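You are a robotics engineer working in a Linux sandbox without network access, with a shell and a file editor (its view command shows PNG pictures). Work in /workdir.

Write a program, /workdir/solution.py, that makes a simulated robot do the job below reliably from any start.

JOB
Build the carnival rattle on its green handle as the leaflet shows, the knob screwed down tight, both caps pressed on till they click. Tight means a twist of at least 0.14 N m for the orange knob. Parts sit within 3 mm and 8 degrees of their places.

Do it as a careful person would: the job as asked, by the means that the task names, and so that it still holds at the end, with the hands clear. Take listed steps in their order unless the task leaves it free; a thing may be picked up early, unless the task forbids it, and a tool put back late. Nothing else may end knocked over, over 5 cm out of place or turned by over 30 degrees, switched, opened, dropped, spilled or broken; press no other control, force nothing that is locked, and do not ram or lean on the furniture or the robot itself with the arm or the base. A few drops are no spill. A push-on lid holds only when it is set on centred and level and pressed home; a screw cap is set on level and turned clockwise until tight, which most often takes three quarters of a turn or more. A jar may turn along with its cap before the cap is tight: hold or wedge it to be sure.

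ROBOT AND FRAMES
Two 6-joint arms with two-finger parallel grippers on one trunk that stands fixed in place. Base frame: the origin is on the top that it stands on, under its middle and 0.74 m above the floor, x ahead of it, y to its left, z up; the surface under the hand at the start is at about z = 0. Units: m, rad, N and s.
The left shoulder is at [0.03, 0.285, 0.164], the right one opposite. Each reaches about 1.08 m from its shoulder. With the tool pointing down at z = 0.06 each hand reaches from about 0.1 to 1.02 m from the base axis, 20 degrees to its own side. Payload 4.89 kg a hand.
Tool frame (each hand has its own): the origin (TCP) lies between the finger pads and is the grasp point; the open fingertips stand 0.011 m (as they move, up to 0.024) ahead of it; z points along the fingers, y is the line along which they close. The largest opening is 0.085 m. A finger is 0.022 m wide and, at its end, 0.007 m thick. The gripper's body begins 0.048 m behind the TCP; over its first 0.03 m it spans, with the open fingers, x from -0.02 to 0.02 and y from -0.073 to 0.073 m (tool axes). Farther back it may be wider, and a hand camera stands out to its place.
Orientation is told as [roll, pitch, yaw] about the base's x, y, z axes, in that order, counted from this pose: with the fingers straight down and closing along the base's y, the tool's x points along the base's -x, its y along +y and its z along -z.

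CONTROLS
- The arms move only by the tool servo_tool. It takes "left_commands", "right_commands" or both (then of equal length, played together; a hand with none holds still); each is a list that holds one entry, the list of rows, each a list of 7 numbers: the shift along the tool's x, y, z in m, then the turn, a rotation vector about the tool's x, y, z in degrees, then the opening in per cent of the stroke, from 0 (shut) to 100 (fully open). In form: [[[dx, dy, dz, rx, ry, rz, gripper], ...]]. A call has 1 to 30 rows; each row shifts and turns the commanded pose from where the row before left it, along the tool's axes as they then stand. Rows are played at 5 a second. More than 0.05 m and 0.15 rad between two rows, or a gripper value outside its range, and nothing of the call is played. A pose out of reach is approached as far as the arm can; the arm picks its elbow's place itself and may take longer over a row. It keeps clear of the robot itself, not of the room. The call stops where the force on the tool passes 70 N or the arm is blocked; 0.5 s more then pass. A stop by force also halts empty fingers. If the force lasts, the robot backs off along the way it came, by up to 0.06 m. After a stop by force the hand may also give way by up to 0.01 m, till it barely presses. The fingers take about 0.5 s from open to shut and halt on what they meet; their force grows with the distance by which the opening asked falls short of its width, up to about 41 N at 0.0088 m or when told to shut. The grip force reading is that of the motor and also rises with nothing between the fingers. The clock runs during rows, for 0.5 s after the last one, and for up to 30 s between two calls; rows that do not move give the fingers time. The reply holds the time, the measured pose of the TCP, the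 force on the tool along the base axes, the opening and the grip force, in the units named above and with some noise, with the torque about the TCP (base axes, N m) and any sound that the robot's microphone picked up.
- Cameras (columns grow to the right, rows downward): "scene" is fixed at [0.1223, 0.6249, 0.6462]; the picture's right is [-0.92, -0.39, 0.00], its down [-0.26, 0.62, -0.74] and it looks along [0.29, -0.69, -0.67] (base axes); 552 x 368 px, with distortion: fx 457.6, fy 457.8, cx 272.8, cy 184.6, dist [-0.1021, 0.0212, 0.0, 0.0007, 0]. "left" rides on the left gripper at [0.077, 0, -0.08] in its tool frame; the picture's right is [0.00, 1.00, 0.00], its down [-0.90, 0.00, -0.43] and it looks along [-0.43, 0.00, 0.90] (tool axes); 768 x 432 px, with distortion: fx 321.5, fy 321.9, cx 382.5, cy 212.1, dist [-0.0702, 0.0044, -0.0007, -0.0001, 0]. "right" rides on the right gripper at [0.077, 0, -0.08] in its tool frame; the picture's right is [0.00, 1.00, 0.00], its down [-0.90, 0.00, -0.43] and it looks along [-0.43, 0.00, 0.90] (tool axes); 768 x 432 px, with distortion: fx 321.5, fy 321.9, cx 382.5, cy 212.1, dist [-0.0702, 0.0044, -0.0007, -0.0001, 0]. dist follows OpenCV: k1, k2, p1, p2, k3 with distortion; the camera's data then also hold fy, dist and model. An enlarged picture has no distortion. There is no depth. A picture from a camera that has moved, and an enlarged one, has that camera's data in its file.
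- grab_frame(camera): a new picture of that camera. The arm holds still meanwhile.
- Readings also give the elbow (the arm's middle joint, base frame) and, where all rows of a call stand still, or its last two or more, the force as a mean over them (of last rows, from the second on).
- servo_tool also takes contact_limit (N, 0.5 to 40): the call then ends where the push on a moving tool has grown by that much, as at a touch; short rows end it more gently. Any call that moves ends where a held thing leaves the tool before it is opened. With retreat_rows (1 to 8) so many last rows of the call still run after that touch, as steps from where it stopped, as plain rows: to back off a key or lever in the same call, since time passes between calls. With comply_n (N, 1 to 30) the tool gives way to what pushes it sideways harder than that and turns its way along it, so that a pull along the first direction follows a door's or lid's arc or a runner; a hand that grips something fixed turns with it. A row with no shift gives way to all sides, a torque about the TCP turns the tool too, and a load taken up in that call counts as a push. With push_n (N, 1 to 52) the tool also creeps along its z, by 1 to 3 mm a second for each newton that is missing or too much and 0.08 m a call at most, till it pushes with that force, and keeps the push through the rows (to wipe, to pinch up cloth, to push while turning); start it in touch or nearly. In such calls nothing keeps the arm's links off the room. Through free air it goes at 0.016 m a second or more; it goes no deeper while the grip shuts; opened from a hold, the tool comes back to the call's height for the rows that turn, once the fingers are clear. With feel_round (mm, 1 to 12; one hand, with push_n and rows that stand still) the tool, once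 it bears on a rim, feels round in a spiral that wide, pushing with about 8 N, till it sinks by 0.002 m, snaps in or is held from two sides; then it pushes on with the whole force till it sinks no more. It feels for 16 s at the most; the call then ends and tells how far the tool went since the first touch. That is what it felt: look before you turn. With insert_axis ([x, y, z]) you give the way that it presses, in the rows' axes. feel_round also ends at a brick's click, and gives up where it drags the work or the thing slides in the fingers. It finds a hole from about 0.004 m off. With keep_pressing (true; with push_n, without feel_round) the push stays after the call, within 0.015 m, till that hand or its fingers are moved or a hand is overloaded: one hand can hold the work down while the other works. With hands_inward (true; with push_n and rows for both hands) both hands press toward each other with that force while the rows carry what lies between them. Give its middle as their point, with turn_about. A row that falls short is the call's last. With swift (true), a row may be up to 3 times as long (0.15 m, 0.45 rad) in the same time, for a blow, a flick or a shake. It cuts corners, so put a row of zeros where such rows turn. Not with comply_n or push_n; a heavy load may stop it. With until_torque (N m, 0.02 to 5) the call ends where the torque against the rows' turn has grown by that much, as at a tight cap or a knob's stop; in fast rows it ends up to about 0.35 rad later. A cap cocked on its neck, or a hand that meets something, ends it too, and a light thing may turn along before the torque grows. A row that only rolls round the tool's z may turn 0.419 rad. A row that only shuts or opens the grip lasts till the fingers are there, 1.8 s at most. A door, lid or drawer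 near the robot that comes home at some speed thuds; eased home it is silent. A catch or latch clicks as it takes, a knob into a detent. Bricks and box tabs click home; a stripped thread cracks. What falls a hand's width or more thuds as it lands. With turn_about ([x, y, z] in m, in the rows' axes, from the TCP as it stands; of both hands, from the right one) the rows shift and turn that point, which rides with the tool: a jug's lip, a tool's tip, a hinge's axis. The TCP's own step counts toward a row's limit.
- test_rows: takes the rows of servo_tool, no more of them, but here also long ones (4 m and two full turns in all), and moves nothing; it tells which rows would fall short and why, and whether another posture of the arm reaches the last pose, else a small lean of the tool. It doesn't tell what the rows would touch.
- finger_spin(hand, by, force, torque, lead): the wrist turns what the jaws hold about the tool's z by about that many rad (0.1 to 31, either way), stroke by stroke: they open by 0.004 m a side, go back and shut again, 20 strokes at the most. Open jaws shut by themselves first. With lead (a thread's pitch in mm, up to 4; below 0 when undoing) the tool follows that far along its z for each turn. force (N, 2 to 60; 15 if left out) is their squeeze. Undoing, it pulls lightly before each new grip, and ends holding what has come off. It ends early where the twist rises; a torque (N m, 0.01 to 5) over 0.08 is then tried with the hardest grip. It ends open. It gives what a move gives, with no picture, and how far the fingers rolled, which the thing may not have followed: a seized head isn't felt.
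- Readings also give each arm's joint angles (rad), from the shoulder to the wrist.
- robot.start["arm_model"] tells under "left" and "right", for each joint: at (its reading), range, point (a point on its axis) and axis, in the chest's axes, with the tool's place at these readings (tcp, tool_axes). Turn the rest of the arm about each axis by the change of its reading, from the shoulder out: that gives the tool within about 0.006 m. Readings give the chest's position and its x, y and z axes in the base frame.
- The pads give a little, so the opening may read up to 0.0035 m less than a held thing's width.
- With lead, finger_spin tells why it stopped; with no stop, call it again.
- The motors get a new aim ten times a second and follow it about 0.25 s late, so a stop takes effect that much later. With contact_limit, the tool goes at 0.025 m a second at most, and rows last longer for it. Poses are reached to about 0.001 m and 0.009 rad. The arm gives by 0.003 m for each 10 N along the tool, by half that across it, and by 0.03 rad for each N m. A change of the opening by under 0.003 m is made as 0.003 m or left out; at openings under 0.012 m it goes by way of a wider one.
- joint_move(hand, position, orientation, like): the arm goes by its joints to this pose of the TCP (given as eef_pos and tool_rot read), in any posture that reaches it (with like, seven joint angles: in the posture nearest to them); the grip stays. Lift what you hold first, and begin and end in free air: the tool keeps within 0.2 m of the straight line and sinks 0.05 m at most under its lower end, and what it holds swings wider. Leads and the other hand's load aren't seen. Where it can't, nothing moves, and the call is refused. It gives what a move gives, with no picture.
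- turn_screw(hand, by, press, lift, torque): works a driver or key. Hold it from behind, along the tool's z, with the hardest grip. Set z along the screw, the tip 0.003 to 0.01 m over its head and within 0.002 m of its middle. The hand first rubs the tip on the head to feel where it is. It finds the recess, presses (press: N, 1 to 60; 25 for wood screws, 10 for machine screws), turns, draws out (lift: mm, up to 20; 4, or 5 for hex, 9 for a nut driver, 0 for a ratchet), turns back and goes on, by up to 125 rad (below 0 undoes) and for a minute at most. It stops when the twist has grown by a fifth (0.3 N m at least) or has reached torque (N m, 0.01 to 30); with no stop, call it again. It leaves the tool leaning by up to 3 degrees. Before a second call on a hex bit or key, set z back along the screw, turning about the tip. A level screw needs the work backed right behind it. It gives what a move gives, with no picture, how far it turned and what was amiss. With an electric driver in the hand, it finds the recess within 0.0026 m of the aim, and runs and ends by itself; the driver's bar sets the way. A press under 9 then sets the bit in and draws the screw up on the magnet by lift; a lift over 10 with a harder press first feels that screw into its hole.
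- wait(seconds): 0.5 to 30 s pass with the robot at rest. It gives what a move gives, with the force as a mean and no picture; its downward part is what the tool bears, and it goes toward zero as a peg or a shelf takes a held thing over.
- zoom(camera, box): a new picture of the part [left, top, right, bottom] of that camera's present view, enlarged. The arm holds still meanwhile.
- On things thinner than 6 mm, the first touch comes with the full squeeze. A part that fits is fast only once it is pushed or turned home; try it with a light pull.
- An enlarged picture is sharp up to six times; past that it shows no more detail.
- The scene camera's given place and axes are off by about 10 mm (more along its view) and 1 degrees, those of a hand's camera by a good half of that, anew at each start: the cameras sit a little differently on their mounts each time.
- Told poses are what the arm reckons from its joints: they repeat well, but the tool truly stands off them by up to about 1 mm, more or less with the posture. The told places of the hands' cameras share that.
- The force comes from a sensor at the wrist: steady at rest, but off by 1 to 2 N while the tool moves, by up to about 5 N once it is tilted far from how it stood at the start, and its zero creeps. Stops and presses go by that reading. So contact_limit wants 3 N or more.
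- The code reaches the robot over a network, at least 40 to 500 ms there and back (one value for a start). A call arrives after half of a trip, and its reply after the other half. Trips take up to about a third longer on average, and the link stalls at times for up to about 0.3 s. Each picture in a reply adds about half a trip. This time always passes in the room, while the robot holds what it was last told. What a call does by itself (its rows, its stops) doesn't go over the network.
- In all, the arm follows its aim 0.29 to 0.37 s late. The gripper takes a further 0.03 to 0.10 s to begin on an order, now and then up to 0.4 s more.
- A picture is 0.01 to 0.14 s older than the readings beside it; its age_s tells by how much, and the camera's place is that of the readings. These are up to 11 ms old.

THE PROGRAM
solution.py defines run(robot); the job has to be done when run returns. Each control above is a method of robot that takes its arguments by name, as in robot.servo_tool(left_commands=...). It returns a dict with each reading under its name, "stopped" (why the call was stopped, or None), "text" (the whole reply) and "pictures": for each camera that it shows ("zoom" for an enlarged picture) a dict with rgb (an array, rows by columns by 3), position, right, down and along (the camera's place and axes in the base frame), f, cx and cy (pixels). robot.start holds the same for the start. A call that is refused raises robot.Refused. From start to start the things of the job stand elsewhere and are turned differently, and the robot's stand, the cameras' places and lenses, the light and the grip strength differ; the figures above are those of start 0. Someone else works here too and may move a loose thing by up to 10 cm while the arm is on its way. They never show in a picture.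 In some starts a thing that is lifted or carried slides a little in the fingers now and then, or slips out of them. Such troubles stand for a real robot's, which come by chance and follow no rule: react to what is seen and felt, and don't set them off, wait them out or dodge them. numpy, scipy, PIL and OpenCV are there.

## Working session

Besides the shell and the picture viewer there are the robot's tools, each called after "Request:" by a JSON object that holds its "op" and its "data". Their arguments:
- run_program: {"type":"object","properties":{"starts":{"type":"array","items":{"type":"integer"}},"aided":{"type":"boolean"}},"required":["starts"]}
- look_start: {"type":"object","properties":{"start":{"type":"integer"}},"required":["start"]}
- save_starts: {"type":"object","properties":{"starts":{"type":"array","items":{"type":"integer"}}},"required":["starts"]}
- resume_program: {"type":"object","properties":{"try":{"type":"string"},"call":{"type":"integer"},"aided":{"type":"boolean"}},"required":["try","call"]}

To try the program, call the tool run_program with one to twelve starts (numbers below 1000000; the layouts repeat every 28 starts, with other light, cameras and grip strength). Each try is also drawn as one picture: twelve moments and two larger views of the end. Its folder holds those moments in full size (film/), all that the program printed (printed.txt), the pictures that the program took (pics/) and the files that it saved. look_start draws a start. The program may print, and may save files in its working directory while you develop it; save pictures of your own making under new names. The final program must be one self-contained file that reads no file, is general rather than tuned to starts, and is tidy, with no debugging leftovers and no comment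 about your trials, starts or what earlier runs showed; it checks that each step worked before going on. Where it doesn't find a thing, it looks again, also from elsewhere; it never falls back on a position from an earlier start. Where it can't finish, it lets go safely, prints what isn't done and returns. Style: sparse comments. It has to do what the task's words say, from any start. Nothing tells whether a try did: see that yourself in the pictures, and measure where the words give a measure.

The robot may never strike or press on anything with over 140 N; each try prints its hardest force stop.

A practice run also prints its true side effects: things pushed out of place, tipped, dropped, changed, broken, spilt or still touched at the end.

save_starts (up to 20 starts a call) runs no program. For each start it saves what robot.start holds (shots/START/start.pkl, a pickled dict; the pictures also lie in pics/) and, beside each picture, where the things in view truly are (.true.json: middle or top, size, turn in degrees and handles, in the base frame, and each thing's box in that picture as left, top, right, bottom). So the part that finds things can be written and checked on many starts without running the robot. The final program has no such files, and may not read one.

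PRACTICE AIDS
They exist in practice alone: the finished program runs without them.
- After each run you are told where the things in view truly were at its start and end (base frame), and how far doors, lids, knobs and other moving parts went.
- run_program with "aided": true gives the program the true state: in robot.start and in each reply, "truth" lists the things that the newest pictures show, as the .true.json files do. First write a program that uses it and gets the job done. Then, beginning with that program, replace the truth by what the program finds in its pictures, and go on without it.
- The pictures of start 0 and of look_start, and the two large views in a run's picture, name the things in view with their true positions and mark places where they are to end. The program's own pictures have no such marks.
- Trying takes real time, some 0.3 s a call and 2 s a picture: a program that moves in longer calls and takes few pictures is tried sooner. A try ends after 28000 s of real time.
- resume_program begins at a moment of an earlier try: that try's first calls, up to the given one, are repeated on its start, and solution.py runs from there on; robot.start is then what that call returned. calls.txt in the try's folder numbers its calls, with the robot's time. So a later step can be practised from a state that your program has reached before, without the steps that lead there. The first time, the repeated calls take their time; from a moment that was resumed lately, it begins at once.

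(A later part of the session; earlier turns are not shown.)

Request:
{"op": "run_program", "data": {"starts": [1001,1002,1003,1004,1005,1006,1007,1008,1009,1010,1011,1012]}}

```text
start 1001: the program ran to its end; ended at 781 s after 367 calls; force stops 0; side effects: none; picture: runs/039_start1001/film.png
truly, at the start (base frame, m): blue side plate middle [0.418, 0.172, 0.04], turned -90.0 degrees; yellow cog middle [0.357, 0.006, 0.023], turned -115.0 degrees; purple slotted block middle [0.353, 0.227, 0.023], turned -104.0 degrees; thin wooden tongue middle [0.418, -0.02, 0.026], turned -90.0 degrees; red checked side plate middle [0.418, -0.208, 0.022], turned -90.0 degrees; white washer middle [0.348, -0.155, 0.021], turned -90.0 degrees; orange knob middle [0.35, -0.091, 0.02], turned 96.0 degrees; pink cap middle [0.341, -0.049, 0.017], turned -48.0 degrees; rattle leaflet middle [0.627, -0.071, 0.133], turned -89.0 degrees; teal painting t-shirt middle [0.57, -0.514, 0.036], its own corners (two of the hem, then the upper outer ends) [[0.649, -0.51, 0.005], [0.577, -0.518, 0.005], [0.521, -0.416, 0.005], [0.625, -0.591, 0.005]], the middle of its top edge [0.486, -0.491, 0.009], 20% lying open; shirt basket middle [0.573, -0.505, 0.045], turned 90.0 degrees; rattle work board middle [0.343, -0.02, 0.05], turned -90.0 degrees
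truly, at the end (base frame, m): blue side plate middle [0.288, -0.024, 0.117], turned -89.0 degrees; purple slotted block middle [0.289, -0.084, 0.114], turned -89.0 degrees; red checked side plate middle [0.288, -0.024, 0.129], turned -89.0 degrees; orange knob middle [0.288, 0.035, 0.147], turned -11.0 degrees; pink cap middle [0.3, -0.085, 0.139], turned -82.0 degrees; pink cap middle [0.279, -0.086, 0.139], turned 172.0 degrees; folded teal t-shirt middle [0.313, -0.555, 0.031], turned -89.0 degrees; folded teal t-shirt middle [0.323, -0.551, 0.01], turned -91.0 degrees; teal painting t-shirt middle [0.57, -0.514, 0.036], its own corners (two of the hem, then the upper outer ends) [[0.649, -0.51, 0.005], [0.577, -0.518, 0.005], [0.521, -0.416, 0.005], [0.625, -0.591, 0.005]], the middle of its top edge [0.486, -0.491, 0.009], 20% lying open; shirt basket middle [0.573, -0.505, 0.045], turned 90.0 degrees; red tape gun middle [0.187, -0.786, 0.029], turned 10.0 degrees
Trying again: the second cap slipped out of the fingers

start 1002: the program ran to its end; ended at 762 s after 362 calls; force stops 0; side effects: none; picture: runs/039_start1002/film.png
truly, at the start (base frame, m): blue side plate middle [0.368, 0.122, 0.04], turned -90.0 degrees; yellow cog middle [0.276, -0.258, 0.023], turned 124.0 degrees; purple slotted block middle [0.233, 0.23, 0.023], turned -64.0 degrees; thin wooden tongue middle [0.368, -0.07, 0.026], turned -90.0 degrees; red checked side plate middle [0.368, -0.258, 0.022], turned -90.0 degrees; white washer middle [0.298, -0.205, 0.021], turned -90.0 degrees; orange knob middle [0.299, -0.145, 0.02], turned -40.0 degrees; pink cap middle [0.338, -0.101, 0.017], turned -19.0 degrees; rattle leaflet middle [0.551, -0.08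, 0.133], turned -94.0 degrees; teal painting t-shirt middle [0.52, -0.564, 0.036], its own corners (two of the hem, then the upper outer ends) [[0.599, -0.56, 0.005], [0.527, -0.568, 0.005], [0.471, -0.466, 0.005], [0.575, -0.641, 0.005]], the middle of its top edge [0.436, -0.541, 0.009], 20% lying open; shirt basket middle [0.523, -0.555, 0.045], turned 90.0 degrees; rattle handle middle [0.238, -0.015, 0.082], turned -90.0 degrees; rattle work board middle [0.293, -0.07, 0.05], turned -90.0 degrees
truly, at the end (base frame, m): blue side plate middle [0.239, -0.072, 0.117], turned -90.0 degrees; yellow cog middle [0.239, -0.014, 0.114], turned 179.0 degrees; purple slotted block middle [0.24, -0.131, 0.114], turned -90.0 degrees; thin wooden tongue middle [0.239, -0.083, 0.113], turned -89.0 degrees; red checked side plate middle [0.239, -0.072, 0.13], turned -90.0 degrees; white washer middle [0.239, -0.013, 0.135], turned -136.0 degrees; orange knob middle [0.238, -0.013, 0.147], turned -120.0 degrees; pink cap middle [0.25, -0.134, 0.139], turned -138.0 degrees; pink cap middle [0.229, -0.134, 0.139], turned -153.0 degrees; teal painting t-shirt middle [0.52, -0.564, 0.036], its own corners (two of the hem, then the upper outer ends) [[0.599, -0.56, 0.005], [0.527, -0.568, 0.005], [0.471, -0.466, 0.005], [0.575, -0.641, 0.005]], the middle of its top edge [0.436, -0.541, 0.009], 20% lying open; shirt basket middle [0.523, -0.555, 0.045], turned 90.0 degrees; folded teal t-shirt middle [0.263, -0.605, 0.031], turned -89.0 degrees; folded teal t-shirt middle [0.273, -0.601, 0.01], turned -91.0 degrees
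Trying again: the block slipped out of the fingers
Trying again: the tongue slipped out of the fingers

start 1003: the program ran to its end; ended at 757 s after 321 calls; force stops 0; side effects: none; picture: runs/039_start1003/film.png
truly, at the start (base frame, m): blue side plate middle [0.418, 0.272, 0.04], turned -90.0 degrees; yellow cog middle [0.261, -0.043, 0.023], turned -53.0 degrees; purple slotted block middle [0.266, 0.307, 0.023], turned -11.0 degrees; thin wooden tongue middle [0.418, 0.08, 0.026], turned -90.0 degrees; red checked side plate middle [0.418, -0.108, 0.022], turned -90.0 degrees; white washer middle [0.348, -0.055, 0.021], turned -90.0 degrees; orange knob middle [0.336, 0.052, 0.02], turned 125.0 degrees; pink cap middle [0.256, 0.044, 0.017], turned -91.0 degrees; pink cap middle [0.348, -0.119, 0.017], turned -52.0 degrees; rattle leaflet middle [0.626, 0.161, 0.133], turned -92.0 degrees; rattle work board middle [0.343, 0.08, 0.05], turned -90.0 degrees; rattle handle middle [0.288, 0.135, 0.082], turned -90.0 degrees
truly, at the end (base frame, m): blue side plate middle [0.289, 0.078, 0.117], turned -90.0 degrees; yellow cog middle [0.288, 0.136, 0.114], turned 0.0 degrees; purple slotted block middle [0.289, 0.018, 0.114], turned -90.0 degrees; thin wooden tongue middle [0.29, 0.066, 0.113], turned -90.0 degrees; red checked side plate middle [0.289, 0.078, 0.129], turned -90.0 degrees; white washer middle [0.289, 0.136, 0.135], turned -132.0 degrees; orange knob middle [0.288, 0.136, 0.147], turned -121.0 degrees; pink cap middle [0.299, 0.016, 0.139], turned -109.0 degrees; pink cap middle [0.278, 0.016, 0.139], turned -97.0 degrees; red tape gun middle [0.187, -0.686, 0.029], turned 10.0 degrees; carton leaflet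 middle [0.527, -0.97, 0.133], turned -90.0 degrees; folded teal t-shirt middle [0.313, -0.455, 0.031], turned -89.0 degrees; brown carton left top flap middle [0.278, -0.86, 0.008], turned to 0.0 degrees (shut 90.0, open 0.0); folded teal t-shirt middle [0.323, -0.451, 0.01], turned -91.0 degrees
truly, parts that move: brown carton left top flap turns from 90 (shut) to 0 (open) degrees: 0 at the start, 0 to 0 on the way, 0 at the end

start 1004: the program ran to its end; ended at 1154 s after 776 calls; force stops 0; side effects: none; picture: runs/039_start1004/film.png
truly, at the start (base frame, m): blue side plate middle [0.368, 0.072, 0.04], turned -90.0 degrees; yellow cog middle [0.311, -0.056, 0.023], turned 4.0 degrees; thin wooden tongue middle [0.368, -0.12, 0.026], turned -90.0 degrees; red checked side plate middle [0.368, -0.308, 0.022], turned -90.0 degrees; white washer middle [0.298, -0.255, 0.021], turned -90.0 degrees; orange knob middle [0.334, -0.164, 0.02], turned -155.0 degrees; pink cap middle [0.226, -0.206, 0.017], turned 155.0 degrees; rattle leaflet middle [0.559, -0.036, 0.133], turned -84.0 degrees; rattle handle middle [0.238, -0.065, 0.082], turned -90.0 degrees; teal painting t-shirt middle [0.52, -0.614, 0.036], its own corners (two of the hem, then the upper outer ends) [[0.599, -0.61, 0.005], [0.527, -0.618, 0.005], [0.471, -0.516, 0.005], [0.575, -0.691, 0.005]], the middle of its top edge [0.436, -0.591, 0.009], 20% lying open; shirt basket middle [0.523, -0.605, 0.045], turned 90.0 degrees; rattle work board middle [0.293, -0.12, 0.05], turned -90.0 degrees
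truly, at the end (base frame, m): blue side plate middle [0.239, -0.122, 0.117], turned -90.0 degrees; yellow cog middle [0.238, -0.065, 0.114], turned 0.0 degrees; purple slotted block middle [0.239, -0.182, 0.114], turned -90.0 degrees; thin wooden tongue middle [0.239, -0.135, 0.113], turned -91.0 degrees; red checked side plate middle [0.239, -0.122, 0.129], turned -89.0 degrees; white washer middle [0.238, -0.064, 0.134], turned -44.0 degrees; orange knob middle [0.238, -0.064, 0.147], turned 95.0 degrees; pink cap middle [0.249, -0.184, 0.139], turned -11.0 degrees; pink cap middle [0.228, -0.184, 0.139], turned 153.0 degrees; teal painting t-shirt middle [0.52, -0.614, 0.036], its own corners (two of the hem, then the upper outer ends) [[0.599, -0.61, 0.005], [0.527, -0.618, 0.005], [0.471, -0.516, 0.005], [0.575, -0.691, 0.005]], the middle of its top edge [0.436, -0.591, 0.009], 20% lying open; shirt basket middle [0.523, -0.605, 0.045], turned 90.0 degrees; folded teal t-shirt middle [0.263, -0.655, 0.031], turned -89.0 degrees; folded teal t-shirt middle [0.273, -0.651, 0.01], turned -91.0 degrees

start 1005: the program ran to its end; ended at 858 s after 334 calls; force stops 0; side effects: none; picture: runs/039_start1005/film.png
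truly, at the start (base frame, m): blue side plate middle [0.368, 0.072, 0.04], turned -90.0 degrees; yellow cog middle [0.258, 0.017, 0.023], turned -113.0 degrees; purple slotted block middle [0.281, 0.197, 0.019], turned -126.0 degrees; thin wooden tongue middle [0.368, -0.12, 0.026], turned -90.0 degrees; red checked side plate middle [0.368, -0.308, 0.022], turned -90.0 degrees; white washer middle [0.298, -0.255, 0.021], turned -90.0 degrees; orange knob middle [0.325, -0.134, 0.02], turned -170.0 degrees; pink cap middle [0.204, -0.272, 0.017], turned 14.0 degrees; rattle leaflet middle [0.554, -0.116, 0.133], turned -87.0 degrees; teal painting t-shirt middle [0.52, -0.614, 0.036], its own corners (two of the hem, then the upper outer ends) [[0.599, -0.61, 0.005], [0.527, -0.618, 0.005], [0.471, -0.516, 0.005], [0.575, -0.691, 0.005]], the middle of its top edge [0.436, -0.591, 0.009], 20% lying open; shirt basket middle [0.523, -0.605, 0.045], turned 90.0 degrees; rattle handle middle [0.238, -0.065, 0.082], turned -90.0 degrees
truly, at the end (base frame, m): blue side plate middle [0.239, -0.123, 0.117], turned -90.0 degrees; yellow cog middle [0.238, -0.065, 0.114], turned -90.0 degrees; purple slotted block middle [0.239, -0.182, 0.114], turned -90.0 degrees; thin wooden tongue middle [0.239, -0.135, 0.113], turned -90.0 degrees; red checked side plate middle [0.239, -0.123, 0.129], turned -89.0 degrees; white washer middle [0.238, -0.065, 0.134], turned -158.0 degrees; orange knob middle [0.238, -0.065, 0.147], turned 66.0 degrees; pink cap middle [0.228, -0.184, 0.139], turned -149.0 degrees; pink cap middle [0.249, -0.184, 0.139], turned -14.0 degrees; teal painting t-shirt middle [0.52, -0.614, 0.036], its own corners (two of the hem, then the upper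 outer ends) [[0.599, -0.61, 0.005], [0.527, -0.618, 0.005], [0.471, -0.516, 0.005], [0.575, -0.691, 0.005]], the middle of its top edge [0.436, -0.591, 0.009], 20% lying open; shirt basket middle [0.523, -0.605, 0.045], turned 90.0 degrees; folded teal t-shirt middle [0.263, -0.655, 0.031], turned -89.0 degrees; folded teal t-shirt middle [0.273, -0.651, 0.01], turned -91.0 degrees
Trying again: the left arm could not get there

start 1006: the program ran to its end; ended at 663 s after 296 calls; force stops 0; side effects: none; picture: runs/039_start1006/film.png
truly, at the start (base frame, m): blue side plate middle [0.368, 0.122, 0.04], turned -90.0 degrees; yellow cog middle [0.324, 0.01, 0.023], turned 179.0 degrees; thin wooden tongue middle [0.368, -0.07, 0.026], turned -90.0 degrees; red checked side plate middle [0.368, -0.258, 0.022], turned -90.0 degrees; white washer middle [0.298, -0.205, 0.021], turned -90.0 degrees; orange knob middle [0.334, -0.139, 0.02], turned -173.0 degrees; pink cap middle [0.295, -0.133, 0.017], turned -4.0 degrees; pink cap middle [0.345, -0.081, 0.017], turned 48.0 degrees; teal painting t-shirt middle [0.52, -0.564, 0.036], its own corners (two of the hem, then the upper outer ends) [[0.599, -0.56, 0.005], [0.527, -0.568, 0.005], [0.471, -0.466, 0.005], [0.575, -0.641, 0.005]], the middle of its top edge [0.436, -0.541, 0.009], 20% lying open; shirt basket middle [0.523, -0.555, 0.045], turned 90.0 degrees; rattle leaflet middle [0.574, -0.066, 0.133], turned -89.0 degrees
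truly, at the end (base frame, m): blue side plate middle [0.239, -0.072, 0.117], turned -90.0 degrees; yellow cog middle [0.238, -0.015, 0.114], turned 89.0 degrees; purple slotted block middle [0.239, -0.132, 0.114], turned -90.0 degrees; thin wooden tongue middle [0.239, -0.084, 0.113], turned 90.0 degrees; red checked side plate middle [0.239, -0.072, 0.129], turned -89.0 degrees; white washer middle [0.238, -0.014, 0.134], turned -44.0 degrees; orange knob middle [0.238, -0.014, 0.147], turned 180.0 degrees; pink cap middle [0.249, -0.134, 0.139], turned -154.0 degrees; pink cap middle [0.228, -0.134, 0.139], turned -13.0 degrees; teal painting t-shirt middle [0.52, -0.564, 0.036], its own corners (two of the hem, then the upper outer ends) [[0.599, -0.56, 0.005], [0.527, -0.568, 0.005], [0.471, -0.466, 0.005], [0.575, -0.641, 0.005]], the middle of its top edge [0.436, -0.541, 0.009], 20% lying open; shirt basket middle [0.523, -0.555, 0.045], turned 90.0 degrees; folded teal t-shirt middle [0.263, -0.605, 0.031], turned -89.0 degrees; folded teal t-shirt middle [0.273, -0.601, 0.01], turned -91.0 degrees

start 1007: the program ran to its end; ended at 789 s after 328 calls; force stops 0; side effects: none; picture: runs/039_start1007/film.png
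truly, at the start (base frame, m): blue side plate middle [0.418, 0.172, 0.04], turned -90.0 degrees; yellow cog middle [0.268, -0.129, 0.023], turned -132.0 degrees; purple slotted block middle [0.252, 0.138, 0.023], turned 15.0 degrees; thin wooden tongue middle [0.418, -0.02, 0.026], turned -90.0 degrees; red checked side plate middle [0.418, -0.208, 0.022], turned -90.0 degrees; white washer middle [0.348, -0.155, 0.021], turned -90.0 degrees; orange knob middle [0.335, -0.062, 0.02], turned 151.0 degrees; pink cap middle [0.269, -0.027, 0.017], turned -35.0 degrees; pink cap middle [0.265, -0.196, 0.017], turned 2.0 degrees; rattle leaflet middle [0.613, -0.011, 0.133], turned -84.0 degrees; teal painting t-shirt middle [0.57, -0.514, 0.036], its own corners (two of the hem, then the upper outer ends) [[0.649, -0.509, 0.005], [0.577, -0.518, 0.005], [0.521, -0.416, 0.005], [0.625, -0.591, 0.005]], the middle of its top edge [0.486, -0.491, 0.009], 20% lying open; shirt basket middle [0.573, -0.505, 0.045], turned 90.0 degrees; rattle handle middle [0.288, 0.035, 0.082], turned -90.0 degrees; rattle work board middle [0.343, -0.02, 0.05], turned -90.0 degrees; folded teal t-shirt middle [0.313, -0.555, 0.031], turned -89.0 degrees
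truly, at the end (base frame, m): blue side plate middle [0.288, -0.023, 0.117], turned -89.0 degrees; yellow cog middle [0.288, 0.035, 0.114], turned -179.0 degrees; purple slotted block middle [0.289, -0.083, 0.114], turned -89.0 degrees; thin wooden tongue middle [0.288, -0.035, 0.113], turned -89.0 degrees; red checked side plate middle [0.288, -0.023, 0.129], turned -90.0 degrees; white washer middle [0.288, 0.035, 0.134], turned -45.0 degrees; orange knob middle [0.288, 0.035, 0.147], turned 31.0 degrees; pink cap middle [0.278, -0.085, 0.139], turned 18.0 degrees; pink cap middle [0.299, -0.085, 0.139], turned -27.0 degrees; folded teal t-shirt middle [0.313, -0.555, 0.031], turned -89.0 degrees; folded teal t-shirt middle [0.323, -0.551, 0.01], turned -91.0 degrees; teal painting t-shirt middle [0.57, -0.514, 0.036], its own corners (two of the hem, then the upper outer ends) [[0.649, -0.509, 0.005], [0.577, -0.518, 0.005], [0.521, -0.416, 0.005], [0.625, -0.591, 0.005]], the middle of its top edge [0.486, -0.491, 0.009], 20% lying open; red tape gun middle [0.187, -0.786, 0.029], turned 10.0 degrees; shirt basket middle [0.573, -0.505, 0.045], turned 90.0 degrees

start 1008: the program ran to its end; ended at 648 s after 309 calls; force stops 0; side effects: none; picture: runs/039_start1008/film.png
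truly, at the start (base frame, m): blue side plate middle [0.368, 0.122, 0.04], turned -90.0 degrees; thin wooden tongue middle [0.368, -0.07, 0.026], turned -90.0 degrees; red checked side plate middle [0.368, -0.258, 0.022], turned -90.0 degrees; white washer middle [0.298, -0.205, 0.021], turned -90.0 degrees; orange knob middle [0.319, -0.248, 0.02], turned 16.0 degrees; pink cap middle [0.347, 0.002, 0.017], turned 171.0 degrees; pink cap middle [0.316, 0.002, 0.017], turned 161.0 degrees; rattle leaflet middle [0.549, 0.009, 0.133], turned -92.0 degrees; teal painting t-shirt middle [0.52, -0.564, 0.036], its own corners (two of the hem, then the upper outer ends) [[0.599, -0.56, 0.005], [0.527, -0.568, 0.005], [0.471, -0.466, 0.005], [0.575, -0.641, 0.005]], the middle of its top edge [0.436, -0.541, 0.009], 20% lying open; shirt basket middle [0.523, -0.555, 0.045], turned 90.0 degrees; rattle handle middle [0.238, -0.015, 0.082], turned -90.0 degrees; rattle work board middle [0.293, -0.07, 0.05], turned -90.0 degrees
truly, at the end (base frame, m): blue side plate middle [0.238, -0.074, 0.117], turned -90.0 degrees; yellow cog middle [0.238, -0.016, 0.114], turned -90.0 degrees; purple slotted block middle [0.239, -0.134, 0.114], turned -89.0 degrees; thin wooden tongue middle [0.239, -0.086, 0.113], turned -89.0 degrees; red checked side plate middle [0.239, -0.074, 0.129], turned -90.0 degrees; white washer middle [0.239, -0.016, 0.135], turned -136.0 degrees; orange knob middle [0.238, -0.016, 0.147], turned 0.0 degrees; pink cap middle [0.228, -0.136, 0.139], turned -136.0 degrees; pink cap middle [0.249, -0.136, 0.139], turned 173.0 degrees; teal painting t-shirt middle [0.52, -0.564, 0.036], its own corners (two of the hem, then the upper outer ends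) [[0.599, -0.56, 0.005], [0.527, -0.568, 0.005], [0.471, -0.466, 0.005], [0.575, -0.641, 0.005]], the middle of its top edge [0.436, -0.541, 0.009], 20% lying open; shirt basket middle [0.523, -0.555, 0.045], turned 90.0 degrees; folded teal t-shirt middle [0.263, -0.605, 0.031], turned -89.0 degrees; folded teal t-shirt middle [0.273, -0.601, 0.01], turned -91.0 degrees
Trying again: the first cap is no longer where it was

start 1009: the program ran to its end; ended at 798 s after 338 calls; force stops 0; side effects: none; picture: runs/039_start1009/film.png
truly, at the start (base frame, m): blue side plate middle [0.418, 0.272, 0.04], turned -90.0 degrees; yellow cog middle [0.352, 0.177, 0.023], turned -134.0 degrees; purple slotted block middle [0.306, 0.312, 0.023], turned 103.0 degrees; thin wooden tongue middle [0.418, 0.08, 0.026], turned -90.0 degrees; red checked side plate middle [0.418, -0.108, 0.022], turned -90.0 degrees; white washer middle [0.348, -0.055, 0.021], turned -90.0 degrees; orange knob middle [0.35, 0.097, 0.02], turned -142.0 degrees; pink cap middle [0.344, -0.017, 0.017], turned -61.0 degrees; rattle leaflet middle [0.604, 0.121, 0.133], turned -93.0 degrees
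truly, at the end (base frame, m): blue side plate middle [0.289, 0.078, 0.117], turned -90.0 degrees; yellow cog middle [0.288, 0.135, 0.114], turned 179.0 degrees; purple slotted block middle [0.289, 0.018, 0.114], turned -90.0 degrees; thin wooden tongue middle [0.289, 0.066, 0.113], turned -90.0 degrees; red checked side plate middle [0.289, 0.078, 0.129], turned -89.0 degrees; white washer middle [0.288, 0.136, 0.134], turned -137.0 degrees; orange knob middle [0.289, 0.136, 0.147], turned -32.0 degrees; pink cap middle [0.3, 0.016, 0.139], turned 137.0 degrees; pink cap middle [0.279, 0.016, 0.139], turned -158.0 degrees; red tape gun middle [0.187, -0.686, 0.029], turned 10.0 degrees; carton leaflet middle [0.527, -0.97, 0.133], turned -90.0 degrees; folded teal t-shirt middle [0.313, -0.455, 0.031], turned -89.0 degrees; brown carton left top flap middle [0.278, -0.86, 0.008], turned to 0.0 degrees (shut 90.0, open 0.0); folded teal t-shirt middle [0.323, -0.451, 0.01], turned -91.0 degrees
truly, parts that move: brown carton left top flap turns from 90 (shut) to 0 (open) degrees: 0 at the start, 0 to 0 on the way, 0 at the end
Trying again: the block slipped out of the fingers

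start 1010: the program ran to its end; ended at 648 s after 303 calls; force stops 0; side effects: none; picture: runs/039_start1010/film.png
truly, at the start (base frame, m): blue side plate middle [0.418, 0.172, 0.04], turned -90.0 degrees; yellow cog middle [0.288, 0.174, 0.023], turned -131.0 degrees; purple slotted block middle [0.479, -0.04, 0.019], turned -90.0 degrees; thin wooden tongue middle [0.418, -0.02, 0.026], turned -90.0 degrees; red checked side plate middle [0.418, -0.208, 0.022], turned -90.0 degrees; white washer middle [0.348, -0.155, 0.021], turned -90.0 degrees; orange knob middle [0.339, -0.083, 0.02], turned 52.0 degrees; pink cap middle [0.35, 0.056, 0.017], turned 154.0 degrees; pink cap middle [0.283, -0.21, 0.017], turned -90.0 degrees; rattle leaflet middle [0.617, 0.07, 0.133], turned -93.0 degrees; rattle handle middle [0.288, 0.035, 0.082], turned -90.0 degrees; rattle work board middle [0.343, -0.02, 0.05], turned -90.0 degrees; teal painting t-shirt middle [0.57, -0.514, 0.036], its own corners (two of the hem, then the upper outer ends) [[0.649, -0.51, 0.005], [0.577, -0.518, 0.005], [0.521, -0.416, 0.005], [0.625, -0.591, 0.005]], the middle of its top edge [0.486, -0.491, 0.009], 20% lying open; shirt basket middle [0.573, -0.505, 0.045], turned 90.0 degrees
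truly, at the end (base frame, m): blue side plate middle [0.289, -0.024, 0.117], turned -90.0 degrees; yellow cog middle [0.288, 0.035, 0.114], turned -179.0 degrees; purple slotted block middle [0.289, -0.083, 0.114], turned -89.0 degrees; thin wooden tongue middle [0.288, -0.035, 0.113], turned -90.0 degrees; red checked side plate middle [0.288, -0.023, 0.129], turned -90.0 degrees; white washer middle [0.288, 0.035, 0.134], turned -44.0 degrees; orange knob middle [0.288, 0.035, 0.147], turned -58.0 degrees; pink cap middle [0.279, -0.085, 0.139], turned -85.0 degrees; pink cap middle [0.3, -0.085, 0.139], turned -90.0 degrees; folded teal t-shirt middle [0.313, -0.555, 0.031], turned -89.0 degrees; folded teal t-shirt middle [0.323, -0.551, 0.01], turned -91.0 degrees; teal painting t-shirt middle [0.57, -0.514, 0.036], its own corners (two of the hem, then the upper outer ends) [[0.649, -0.51, 0.005], [0.577, -0.518, 0.005], [0.521, -0.416, 0.005], [0.625, -0.591, 0.005]], the middle of its top edge [0.486, -0.491, 0.009], 20% lying open; red tape gun middle [0.187, -0.786, 0.029], turned 10.0 degrees; shirt basket middle [0.573, -0.505, 0.045], turned 90.0 degrees

start 1011: the program ran to its end; ended at 746 s after 326 calls; force stops 0; side effects: none; picture: runs/039_start1011/film.png
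truly, at the start (base frame, m): blue side plate middle [0.418, 0.122, 0.04], turned -90.0 degrees; yellow cog middle [0.29, 0.094, 0.023], turned -89.0 degrees; purple slotted block middle [0.348, 0.183, 0.023], turned 108.0 degrees; thin wooden tongue middle [0.418, -0.07, 0.026], turned -90.0 degrees; red checked side plate middle [0.418, -0.258, 0.022], turned -90.0 degrees; white washer middle [0.348, -0.205, 0.021], turned -90.0 degrees; orange knob middle [0.279, -0.104, 0.02], turned -10.0 degrees; pink cap middle [0.259, 0.045, 0.017], turned -109.0 degrees; pink cap middle [0.379, -0.027, 0.017], turned -173.0 degrees; rattle leaflet middle [0.603, -0.056, 0.133], turned -86.0 degrees; rattle handle middle [0.288, -0.015, 0.082], turned -90.0 degrees; rattle work board middle [0.343, -0.07, 0.05], turned -90.0 degrees
truly, at the end (base frame, m): blue side plate middle [0.289, -0.074, 0.117], turned -90.0 degrees; purple slotted block middle [0.288, -0.134, 0.114], turned -90.0 degrees; red checked side plate middle [0.289, -0.074, 0.13], turned -90.0 degrees; orange knob middle [0.288, -0.016, 0.147], turned -60.0 degrees; pink cap middle [0.299, -0.136, 0.139], turned -86.0 degrees; pink cap middle [0.278, -0.136, 0.139], turned -145.0 degrees; folded teal t-shirt middle [0.313, -0.605, 0.031], turned -89.0 degrees; folded teal t-shirt middle [0.323, -0.601, 0.01], turned -91.0 degrees; teal painting t-shirt middle [0.57, -0.564, 0.036], its own corners (two of the hem, then the upper outer ends) [[0.649, -0.56, 0.005], [0.577, -0.568, 0.005], [0.521, -0.466, 0.005], [0.625, -0.641, 0.005]], the middle of its top edge [0.486, -0.541, 0.009], 20% lying open; shirt basket middle [0.573, -0.555, 0.045], turned 90.0 degrees; red tape gun middle [0.187,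 -0.836, 0.029], turned 10.0 degrees
Trying again: the second cap is no longer where it was

start 1012: the program ran to its end; ended at 697 s after 320 calls; force stops 0; side effects: none; picture: runs/039_start1012/film.png
truly, at the start (base frame, m): blue side plate middle [0.418, 0.172, 0.04], turned -90.0 degrees; yellow cog middle [0.256, 0.164, 0.023], turned -95.0 degrees; purple slotted block middle [0.273, 0.242, 0.023], turned -140.0 degrees; thin wooden tongue middle [0.418, -0.02, 0.026], turned -90.0 degrees; red checked side plate middle [0.418, -0.208, 0.022], turned -90.0 degrees; white washer middle [0.348, -0.155, 0.021], turned -90.0 degrees; orange knob middle [0.364, 0.009, 0.02], turned 80.0 degrees; pink cap middle [0.353, -0.054, 0.017], turned -14.0 degrees; pink cap middle [0.284, -0.045, 0.017], turned 54.0 degrees; rattle leaflet middle [0.6, 0.055, 0.133], turned -92.0 degrees; rattle handle middle [0.288, 0.035, 0.082], turned -90.0 degrees; teal painting t-shirt middle [0.57, -0.514, 0.036], its own corners (two of the hem, then the upper outer ends) [[0.649, -0.51, 0.005], [0.577, -0.518, 0.005], [0.521, -0.416, 0.005], [0.625, -0.591, 0.005]], the middle of its top edge [0.486, -0.491, 0.009], 20% lying open; shirt basket middle [0.573, -0.505, 0.045], turned 90.0 degrees; rattle work board middle [0.343, -0.02, 0.05], turned -90.0 degrees
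truly, at the end (base frame, m): blue side plate middle [0.289, -0.023, 0.117], turned -90.0 degrees; yellow cog middle [0.288, 0.035, 0.114], turned -90.0 degrees; purple slotted block middle [0.289, -0.083, 0.114], turned -90.0 degrees; thin wooden tongue middle [0.289, -0.035, 0.113], turned -90.0 degrees; red checked side plate middle [0.289, -0.023, 0.129], turned -90.0 degrees; white washer middle [0.288, 0.035, 0.134], turned -46.0 degrees; orange knob middle [0.288, 0.035, 0.147], turned -29.0 degrees; pink cap middle [0.299, -0.085, 0.139], turned -138.0 degrees; pink cap middle [0.278, -0.085, 0.139], turned -20.0 degrees; folded teal t-shirt middle [0.313, -0.555, 0.031], turned -89.0 degrees; folded teal t-shirt middle [0.323, -0.551, 0.01], turned -91.0 degrees; teal painting t-shirt middle [0.57, -0.514, 0.036], its own corners (two of the hem, then the upper outer ends) [[0.649, -0.51, 0.005], [0.577, -0.518, 0.005], [0.521, -0.416, 0.005], [0.625, -0.591, 0.005]], the middle of its top edge [0.486, -0.491, 0.009], 20% lying open; red tape gun middle [0.187, -0.786, 0.029], turned 10.0 degrees; shirt basket middle [0.573, -0.505, 0.045], turned 90.0 degrees
```

```bash
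cd /workdir && cp solution.py /workdir/dev/final_run039.py && cp -r src src_v7 && ls runs/039_start1004 && head -c 2500 runs/039_start1004/calls.txt; echo; for s in 1001 1002 1003 1004 1005 1006 1007 1008 1009 1010 1011 1012; do echo "== $s: $(cat runs/039_start$s/printed.txt | tr '\n' '|')"; done
```

```text
calls.txt
film
film.png
pics
printed.txt
solution.py
1 4.5 s servo_tool
2 7.7 s servo_tool
3 7.9 s grab_frame
4 10.7 s servo_tool
5 12.8 s servo_tool
6 13.3 s zoom
7 17.2 s servo_tool
8 17.4 s zoom
9 21.4 s servo_tool
10 21.6 s zoom
11 24.5 s servo_tool
12 24.8 s zoom
13 27.9 s servo_tool
14 28.1 s zoom
15 33.0 s servo_tool
16 34.3 s servo_tool
17 39.6 s servo_tool
18 39.9 s zoom
19 43.9 s servo_tool
20 44.1 s zoom
21 48.0 s servo_tool
22 48.3 s zoom
23 51.2 s servo_tool
24 51.4 s zoom
25 54.5 s servo_tool
26 54.8 s zoom
27 58.9 s servo_tool
28 59.1 s grab_frame
29 59.5 s zoom
30 60.3 s zoom
31 61.0 s zoom
32 61.5 s zoom
33 62.7 s zoom
34 63.3 s zoom
35 63.8 s zoom
36 64.3 s zoom
37 69.9 s servo_tool
38 73.5 s servo_tool
39 73.8 s grab_frame
40 74.2 s zoom
41 84.9 s test_rows
42 88.4 s servo_tool
43 93.2 s servo_tool
44 96.1 s servo_tool
45 96.3 s zoom
46 98.3 s servo_tool
47 101.3 s servo_tool
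48 102.8 s servo_tool
49 104.8 s servo_tool
50 106.5 s servo_tool
51 108.3 s servo_tool
52 111.0 s servo_tool
53 111.3 s zoom
54 114.2 s servo_tool
55 121.1 s servo_tool
56 123.1 s servo_tool
57 125.0 s servo_tool
58 126.6 s servo_tool
59 128.7 s servo_tool
60 130.4 s servo_tool
61 132.1 s servo_tool
62 145.6 s test_rows
63 145.9 s test_rows
64 146.2 s test_rows
65 146.4 s test_rows
66 146.7 s test_rows
67 146.9 s test_rows
68 147.2 s test_rows
69 147.4 s test_rows
70 147.7 s test_rows
71 148.0 s test_rows
72 148.2 s test_rows
73 148.5 s test_rows
74 148.7 s test_rows
75 149.0 s test_rows
76 149.2 s test_rows
77 149.5 s test_rows
78 149.7 s test_rows
79 150.0 s test_rows
80 150.2 s test_rows
81 150.5 s test_rows
82 150.7 s test_rows
83 151.0 s test_rows
84 151.3 s test_rows
85 151.6 s test_rows
86 151.8 s test_rows
87 152.0 s test_rows
88 152.3 s test_rows
89 152.5 s test_rows
90 152.8 s test_rows
91 153.1 s test_rows
92 158.2 s servo_tool
93 165.4 s test_rows
94 165.7 s test_rows
95 166.0 s test_rows
96 166.2 s test_rows
97 166.5 s test_rows
98 166.7 s test_rows
99 167.0 s test_rows
100 167.3 s test_rows
101 167.5 s test_rows
102 167.8 s test_rows
103 168.1 s test_rows
104 168.4 s test_rows
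105 168.7 s test_rows
106 168.9 s test_rows
107 169.2 s test_rows
108 169.4 s test_rows
109 169.7 s test_rows
110 169.9 s test_rows
111 170.2 s test_rows
112 170.6 s test_rows
113 170.8 s test_rows
114 171.1 s test_rows
115 171.3 s test_rows
116 171.6 s test_rows
117 171.8 s test_rows
118 172.1 s test_rows
119 172.3 s test_rows
120 172.5 s test_rows
121 172.8 s test_rows
122 173.1 s test_rows
123 174.4 s servo_tool
124 182.0 s tes
== 1001: Trying again: the second cap slipped out of the fingers|
== 1002: Trying again: the block slipped out of the fingers|Trying again: the tongue slipped out of the fingers|
== 1003: 
== 1004: 
== 1005: Trying again: the left arm could not get there|
== 1006: 
== 1007: 
== 1008: Trying again: the first cap is no longer where it was|
== 1009: Trying again: the block slipped out of the fingers|
== 1010: 
== 1011: Trying again: the second cap is no longer where it was|
== 1012: 
```

View /workdir/runs/039_start1001/film.png

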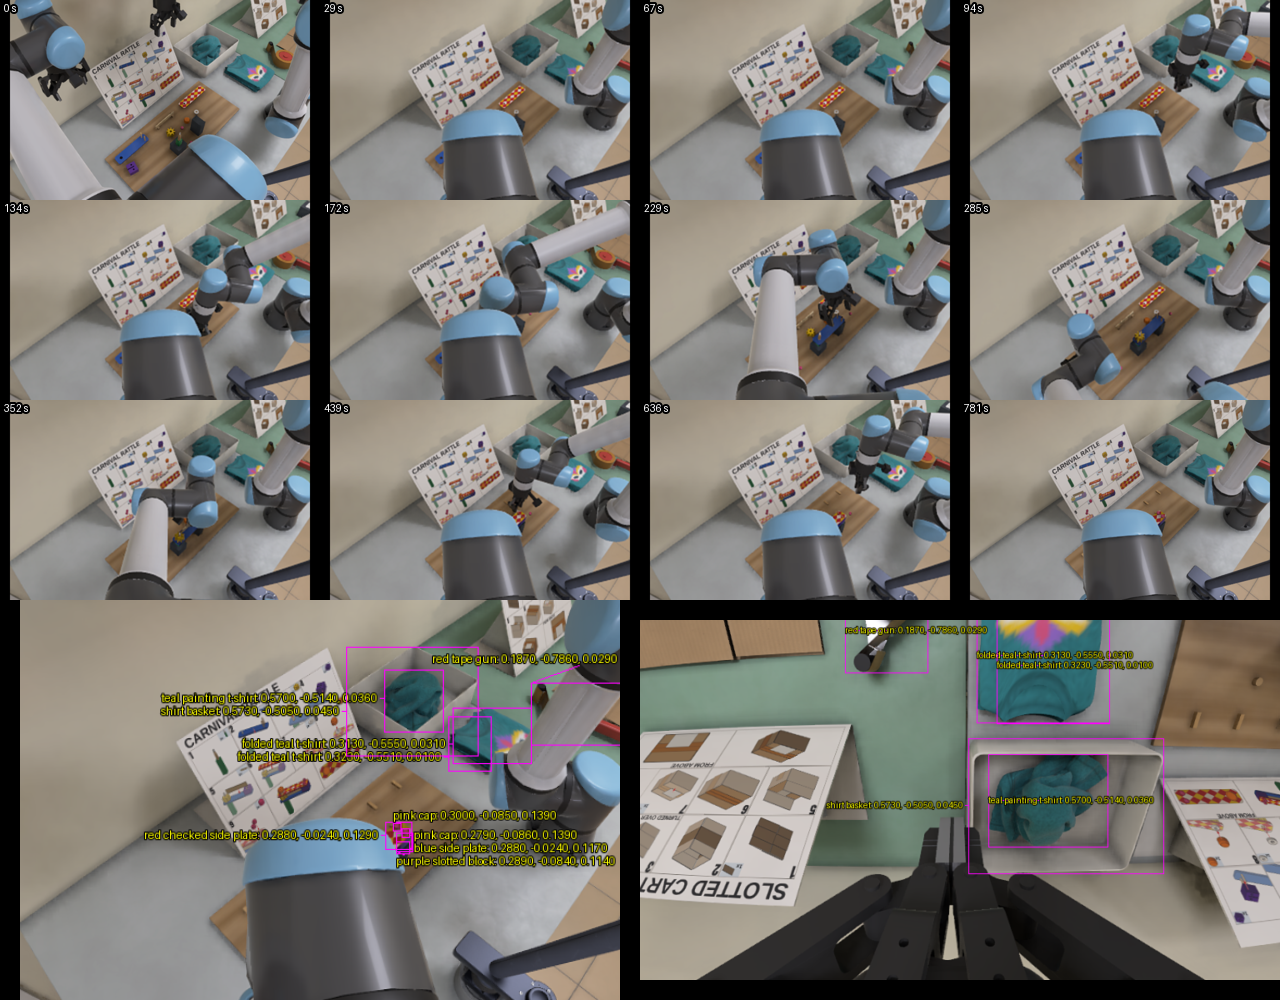

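View /workdir/runs/039_start1011/film.png

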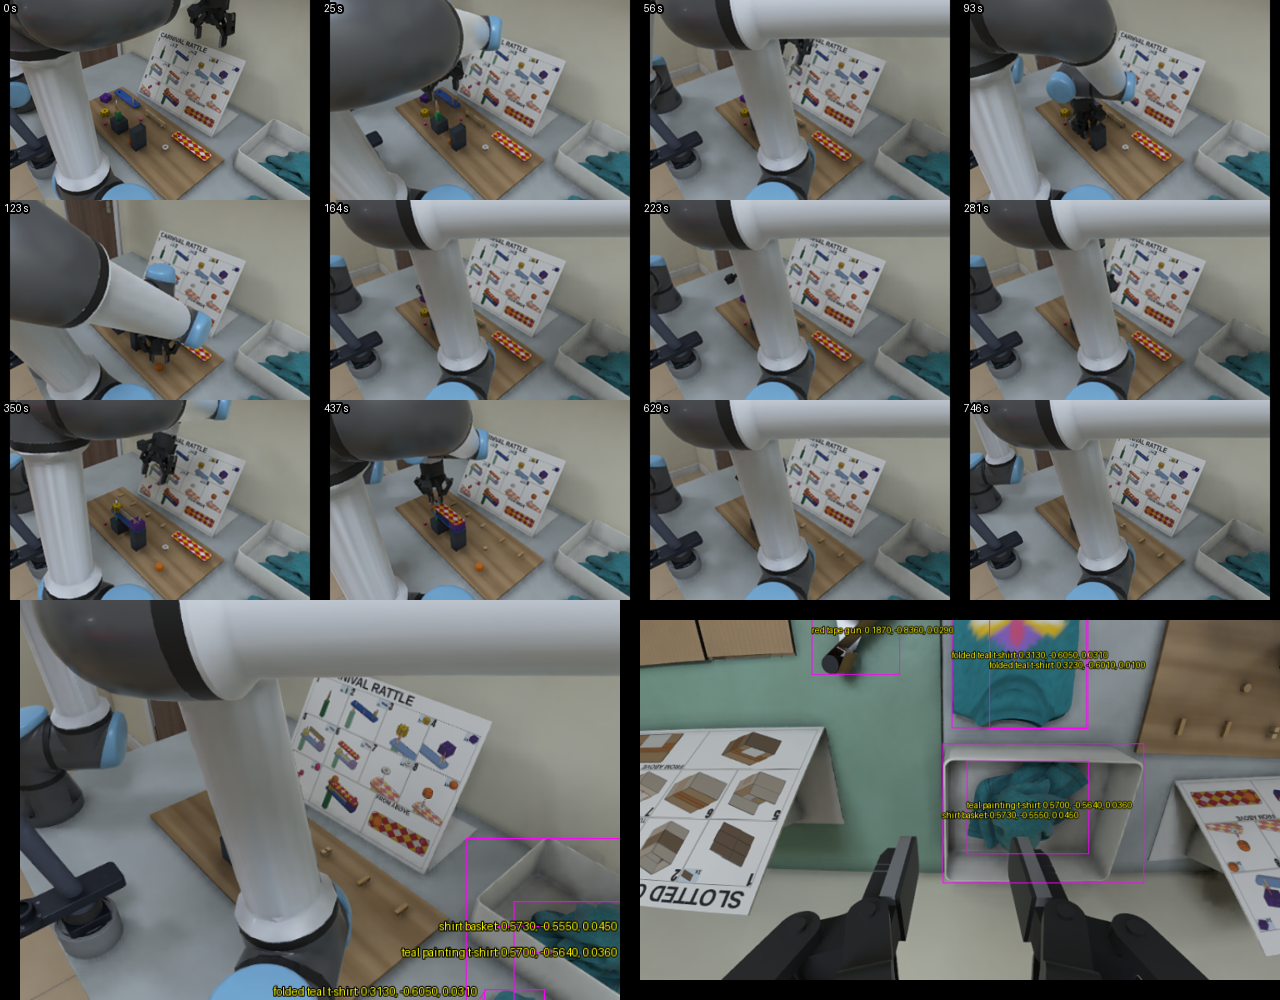

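```bash
cd /workdir && cat dev/v.py; ls runs/039_start1001/pics | grep png | tail -30; ls runs/039_start1011/pics | grep png | tail -30; tail -25 runs/039_start1001/calls.txt
```

```text
import sys,glob
sys.path.insert(0,'/workdir/dev');from mont import mont
run=sys.argv[1];lo,hi=int(sys.argv[2]),int(sys.argv[3]);c=int(sys.argv[4]) if len(sys.argv)>4 else 3
f=[x for x in sorted(glob.glob(f'/workdir/runs/{run}/v*.jpg')) if lo<=int(x[-8:-4])<=hi]
mont(f,cols=c,scale=min(1,2/c),label=False)
241_zoom.png
243_zoom.png
244_zoom.png
253_zoom.png
255_zoom.png
260_zoom.png
270_zoom.png
271_zoom.png
283_zoom.png
285_zoom.png
290_zoom.png
301_zoom.png
302_zoom.png
315_zoom.png
317_zoom.png
320_zoom.png
335_zoom.png
342_zoom.png
343_zoom.png
350_zoom.png
352_zoom.png
365_zoom.png
376_left.png
378_zoom.png
380_zoom.png
385_zoom.png
394_zoom.png
395_zoom.png
405_zoom.png
407_zoom.png
208_zoom.png
219_zoom.png
221_zoom.png
222_zoom.png
230_zoom.png
232_zoom.png
238_zoom.png
246_zoom.png
247_zoom.png
255_zoom.png
257_zoom.png
262_zoom.png
270_zoom.png
271_zoom.png
281_zoom.png
283_zoom.png
286_zoom.png
301_zoom.png
311_zoom.png
312_zoom.png
322_zoom.png
324_zoom.png
335_zoom.png
340_left.png
341_zoom.png
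346_zoom.png
355_zoom.png
356_zoom.png
363_zoom.png
365_zoom.png
343 738.8 s servo_tool
344 740.6 s servo_tool
345 742.1 s servo_tool
346 743.7 s servo_tool
347 746.3 s servo_tool
348 746.3 s zoom
349 746.6 s zoom
350 748.8 s servo_tool
351 750.3 s servo_tool
352 751.9 s servo_tool
353 753.4 s servo_tool
354 755.4 s servo_tool
355 756.8 s servo_tool
356 758.7 s servo_tool
357 760.3 s servo_tool
358 761.9 s servo_tool
359 762.0 s zoom
360 764.0 s servo_tool
361 764.1 s zoom
362 767.9 s servo_tool
363 770.8 s servo_tool
364 772.8 s servo_tool
365 774.3 s servo_tool
366 775.9 s servo_tool
367 781.0 s servo_tool
```

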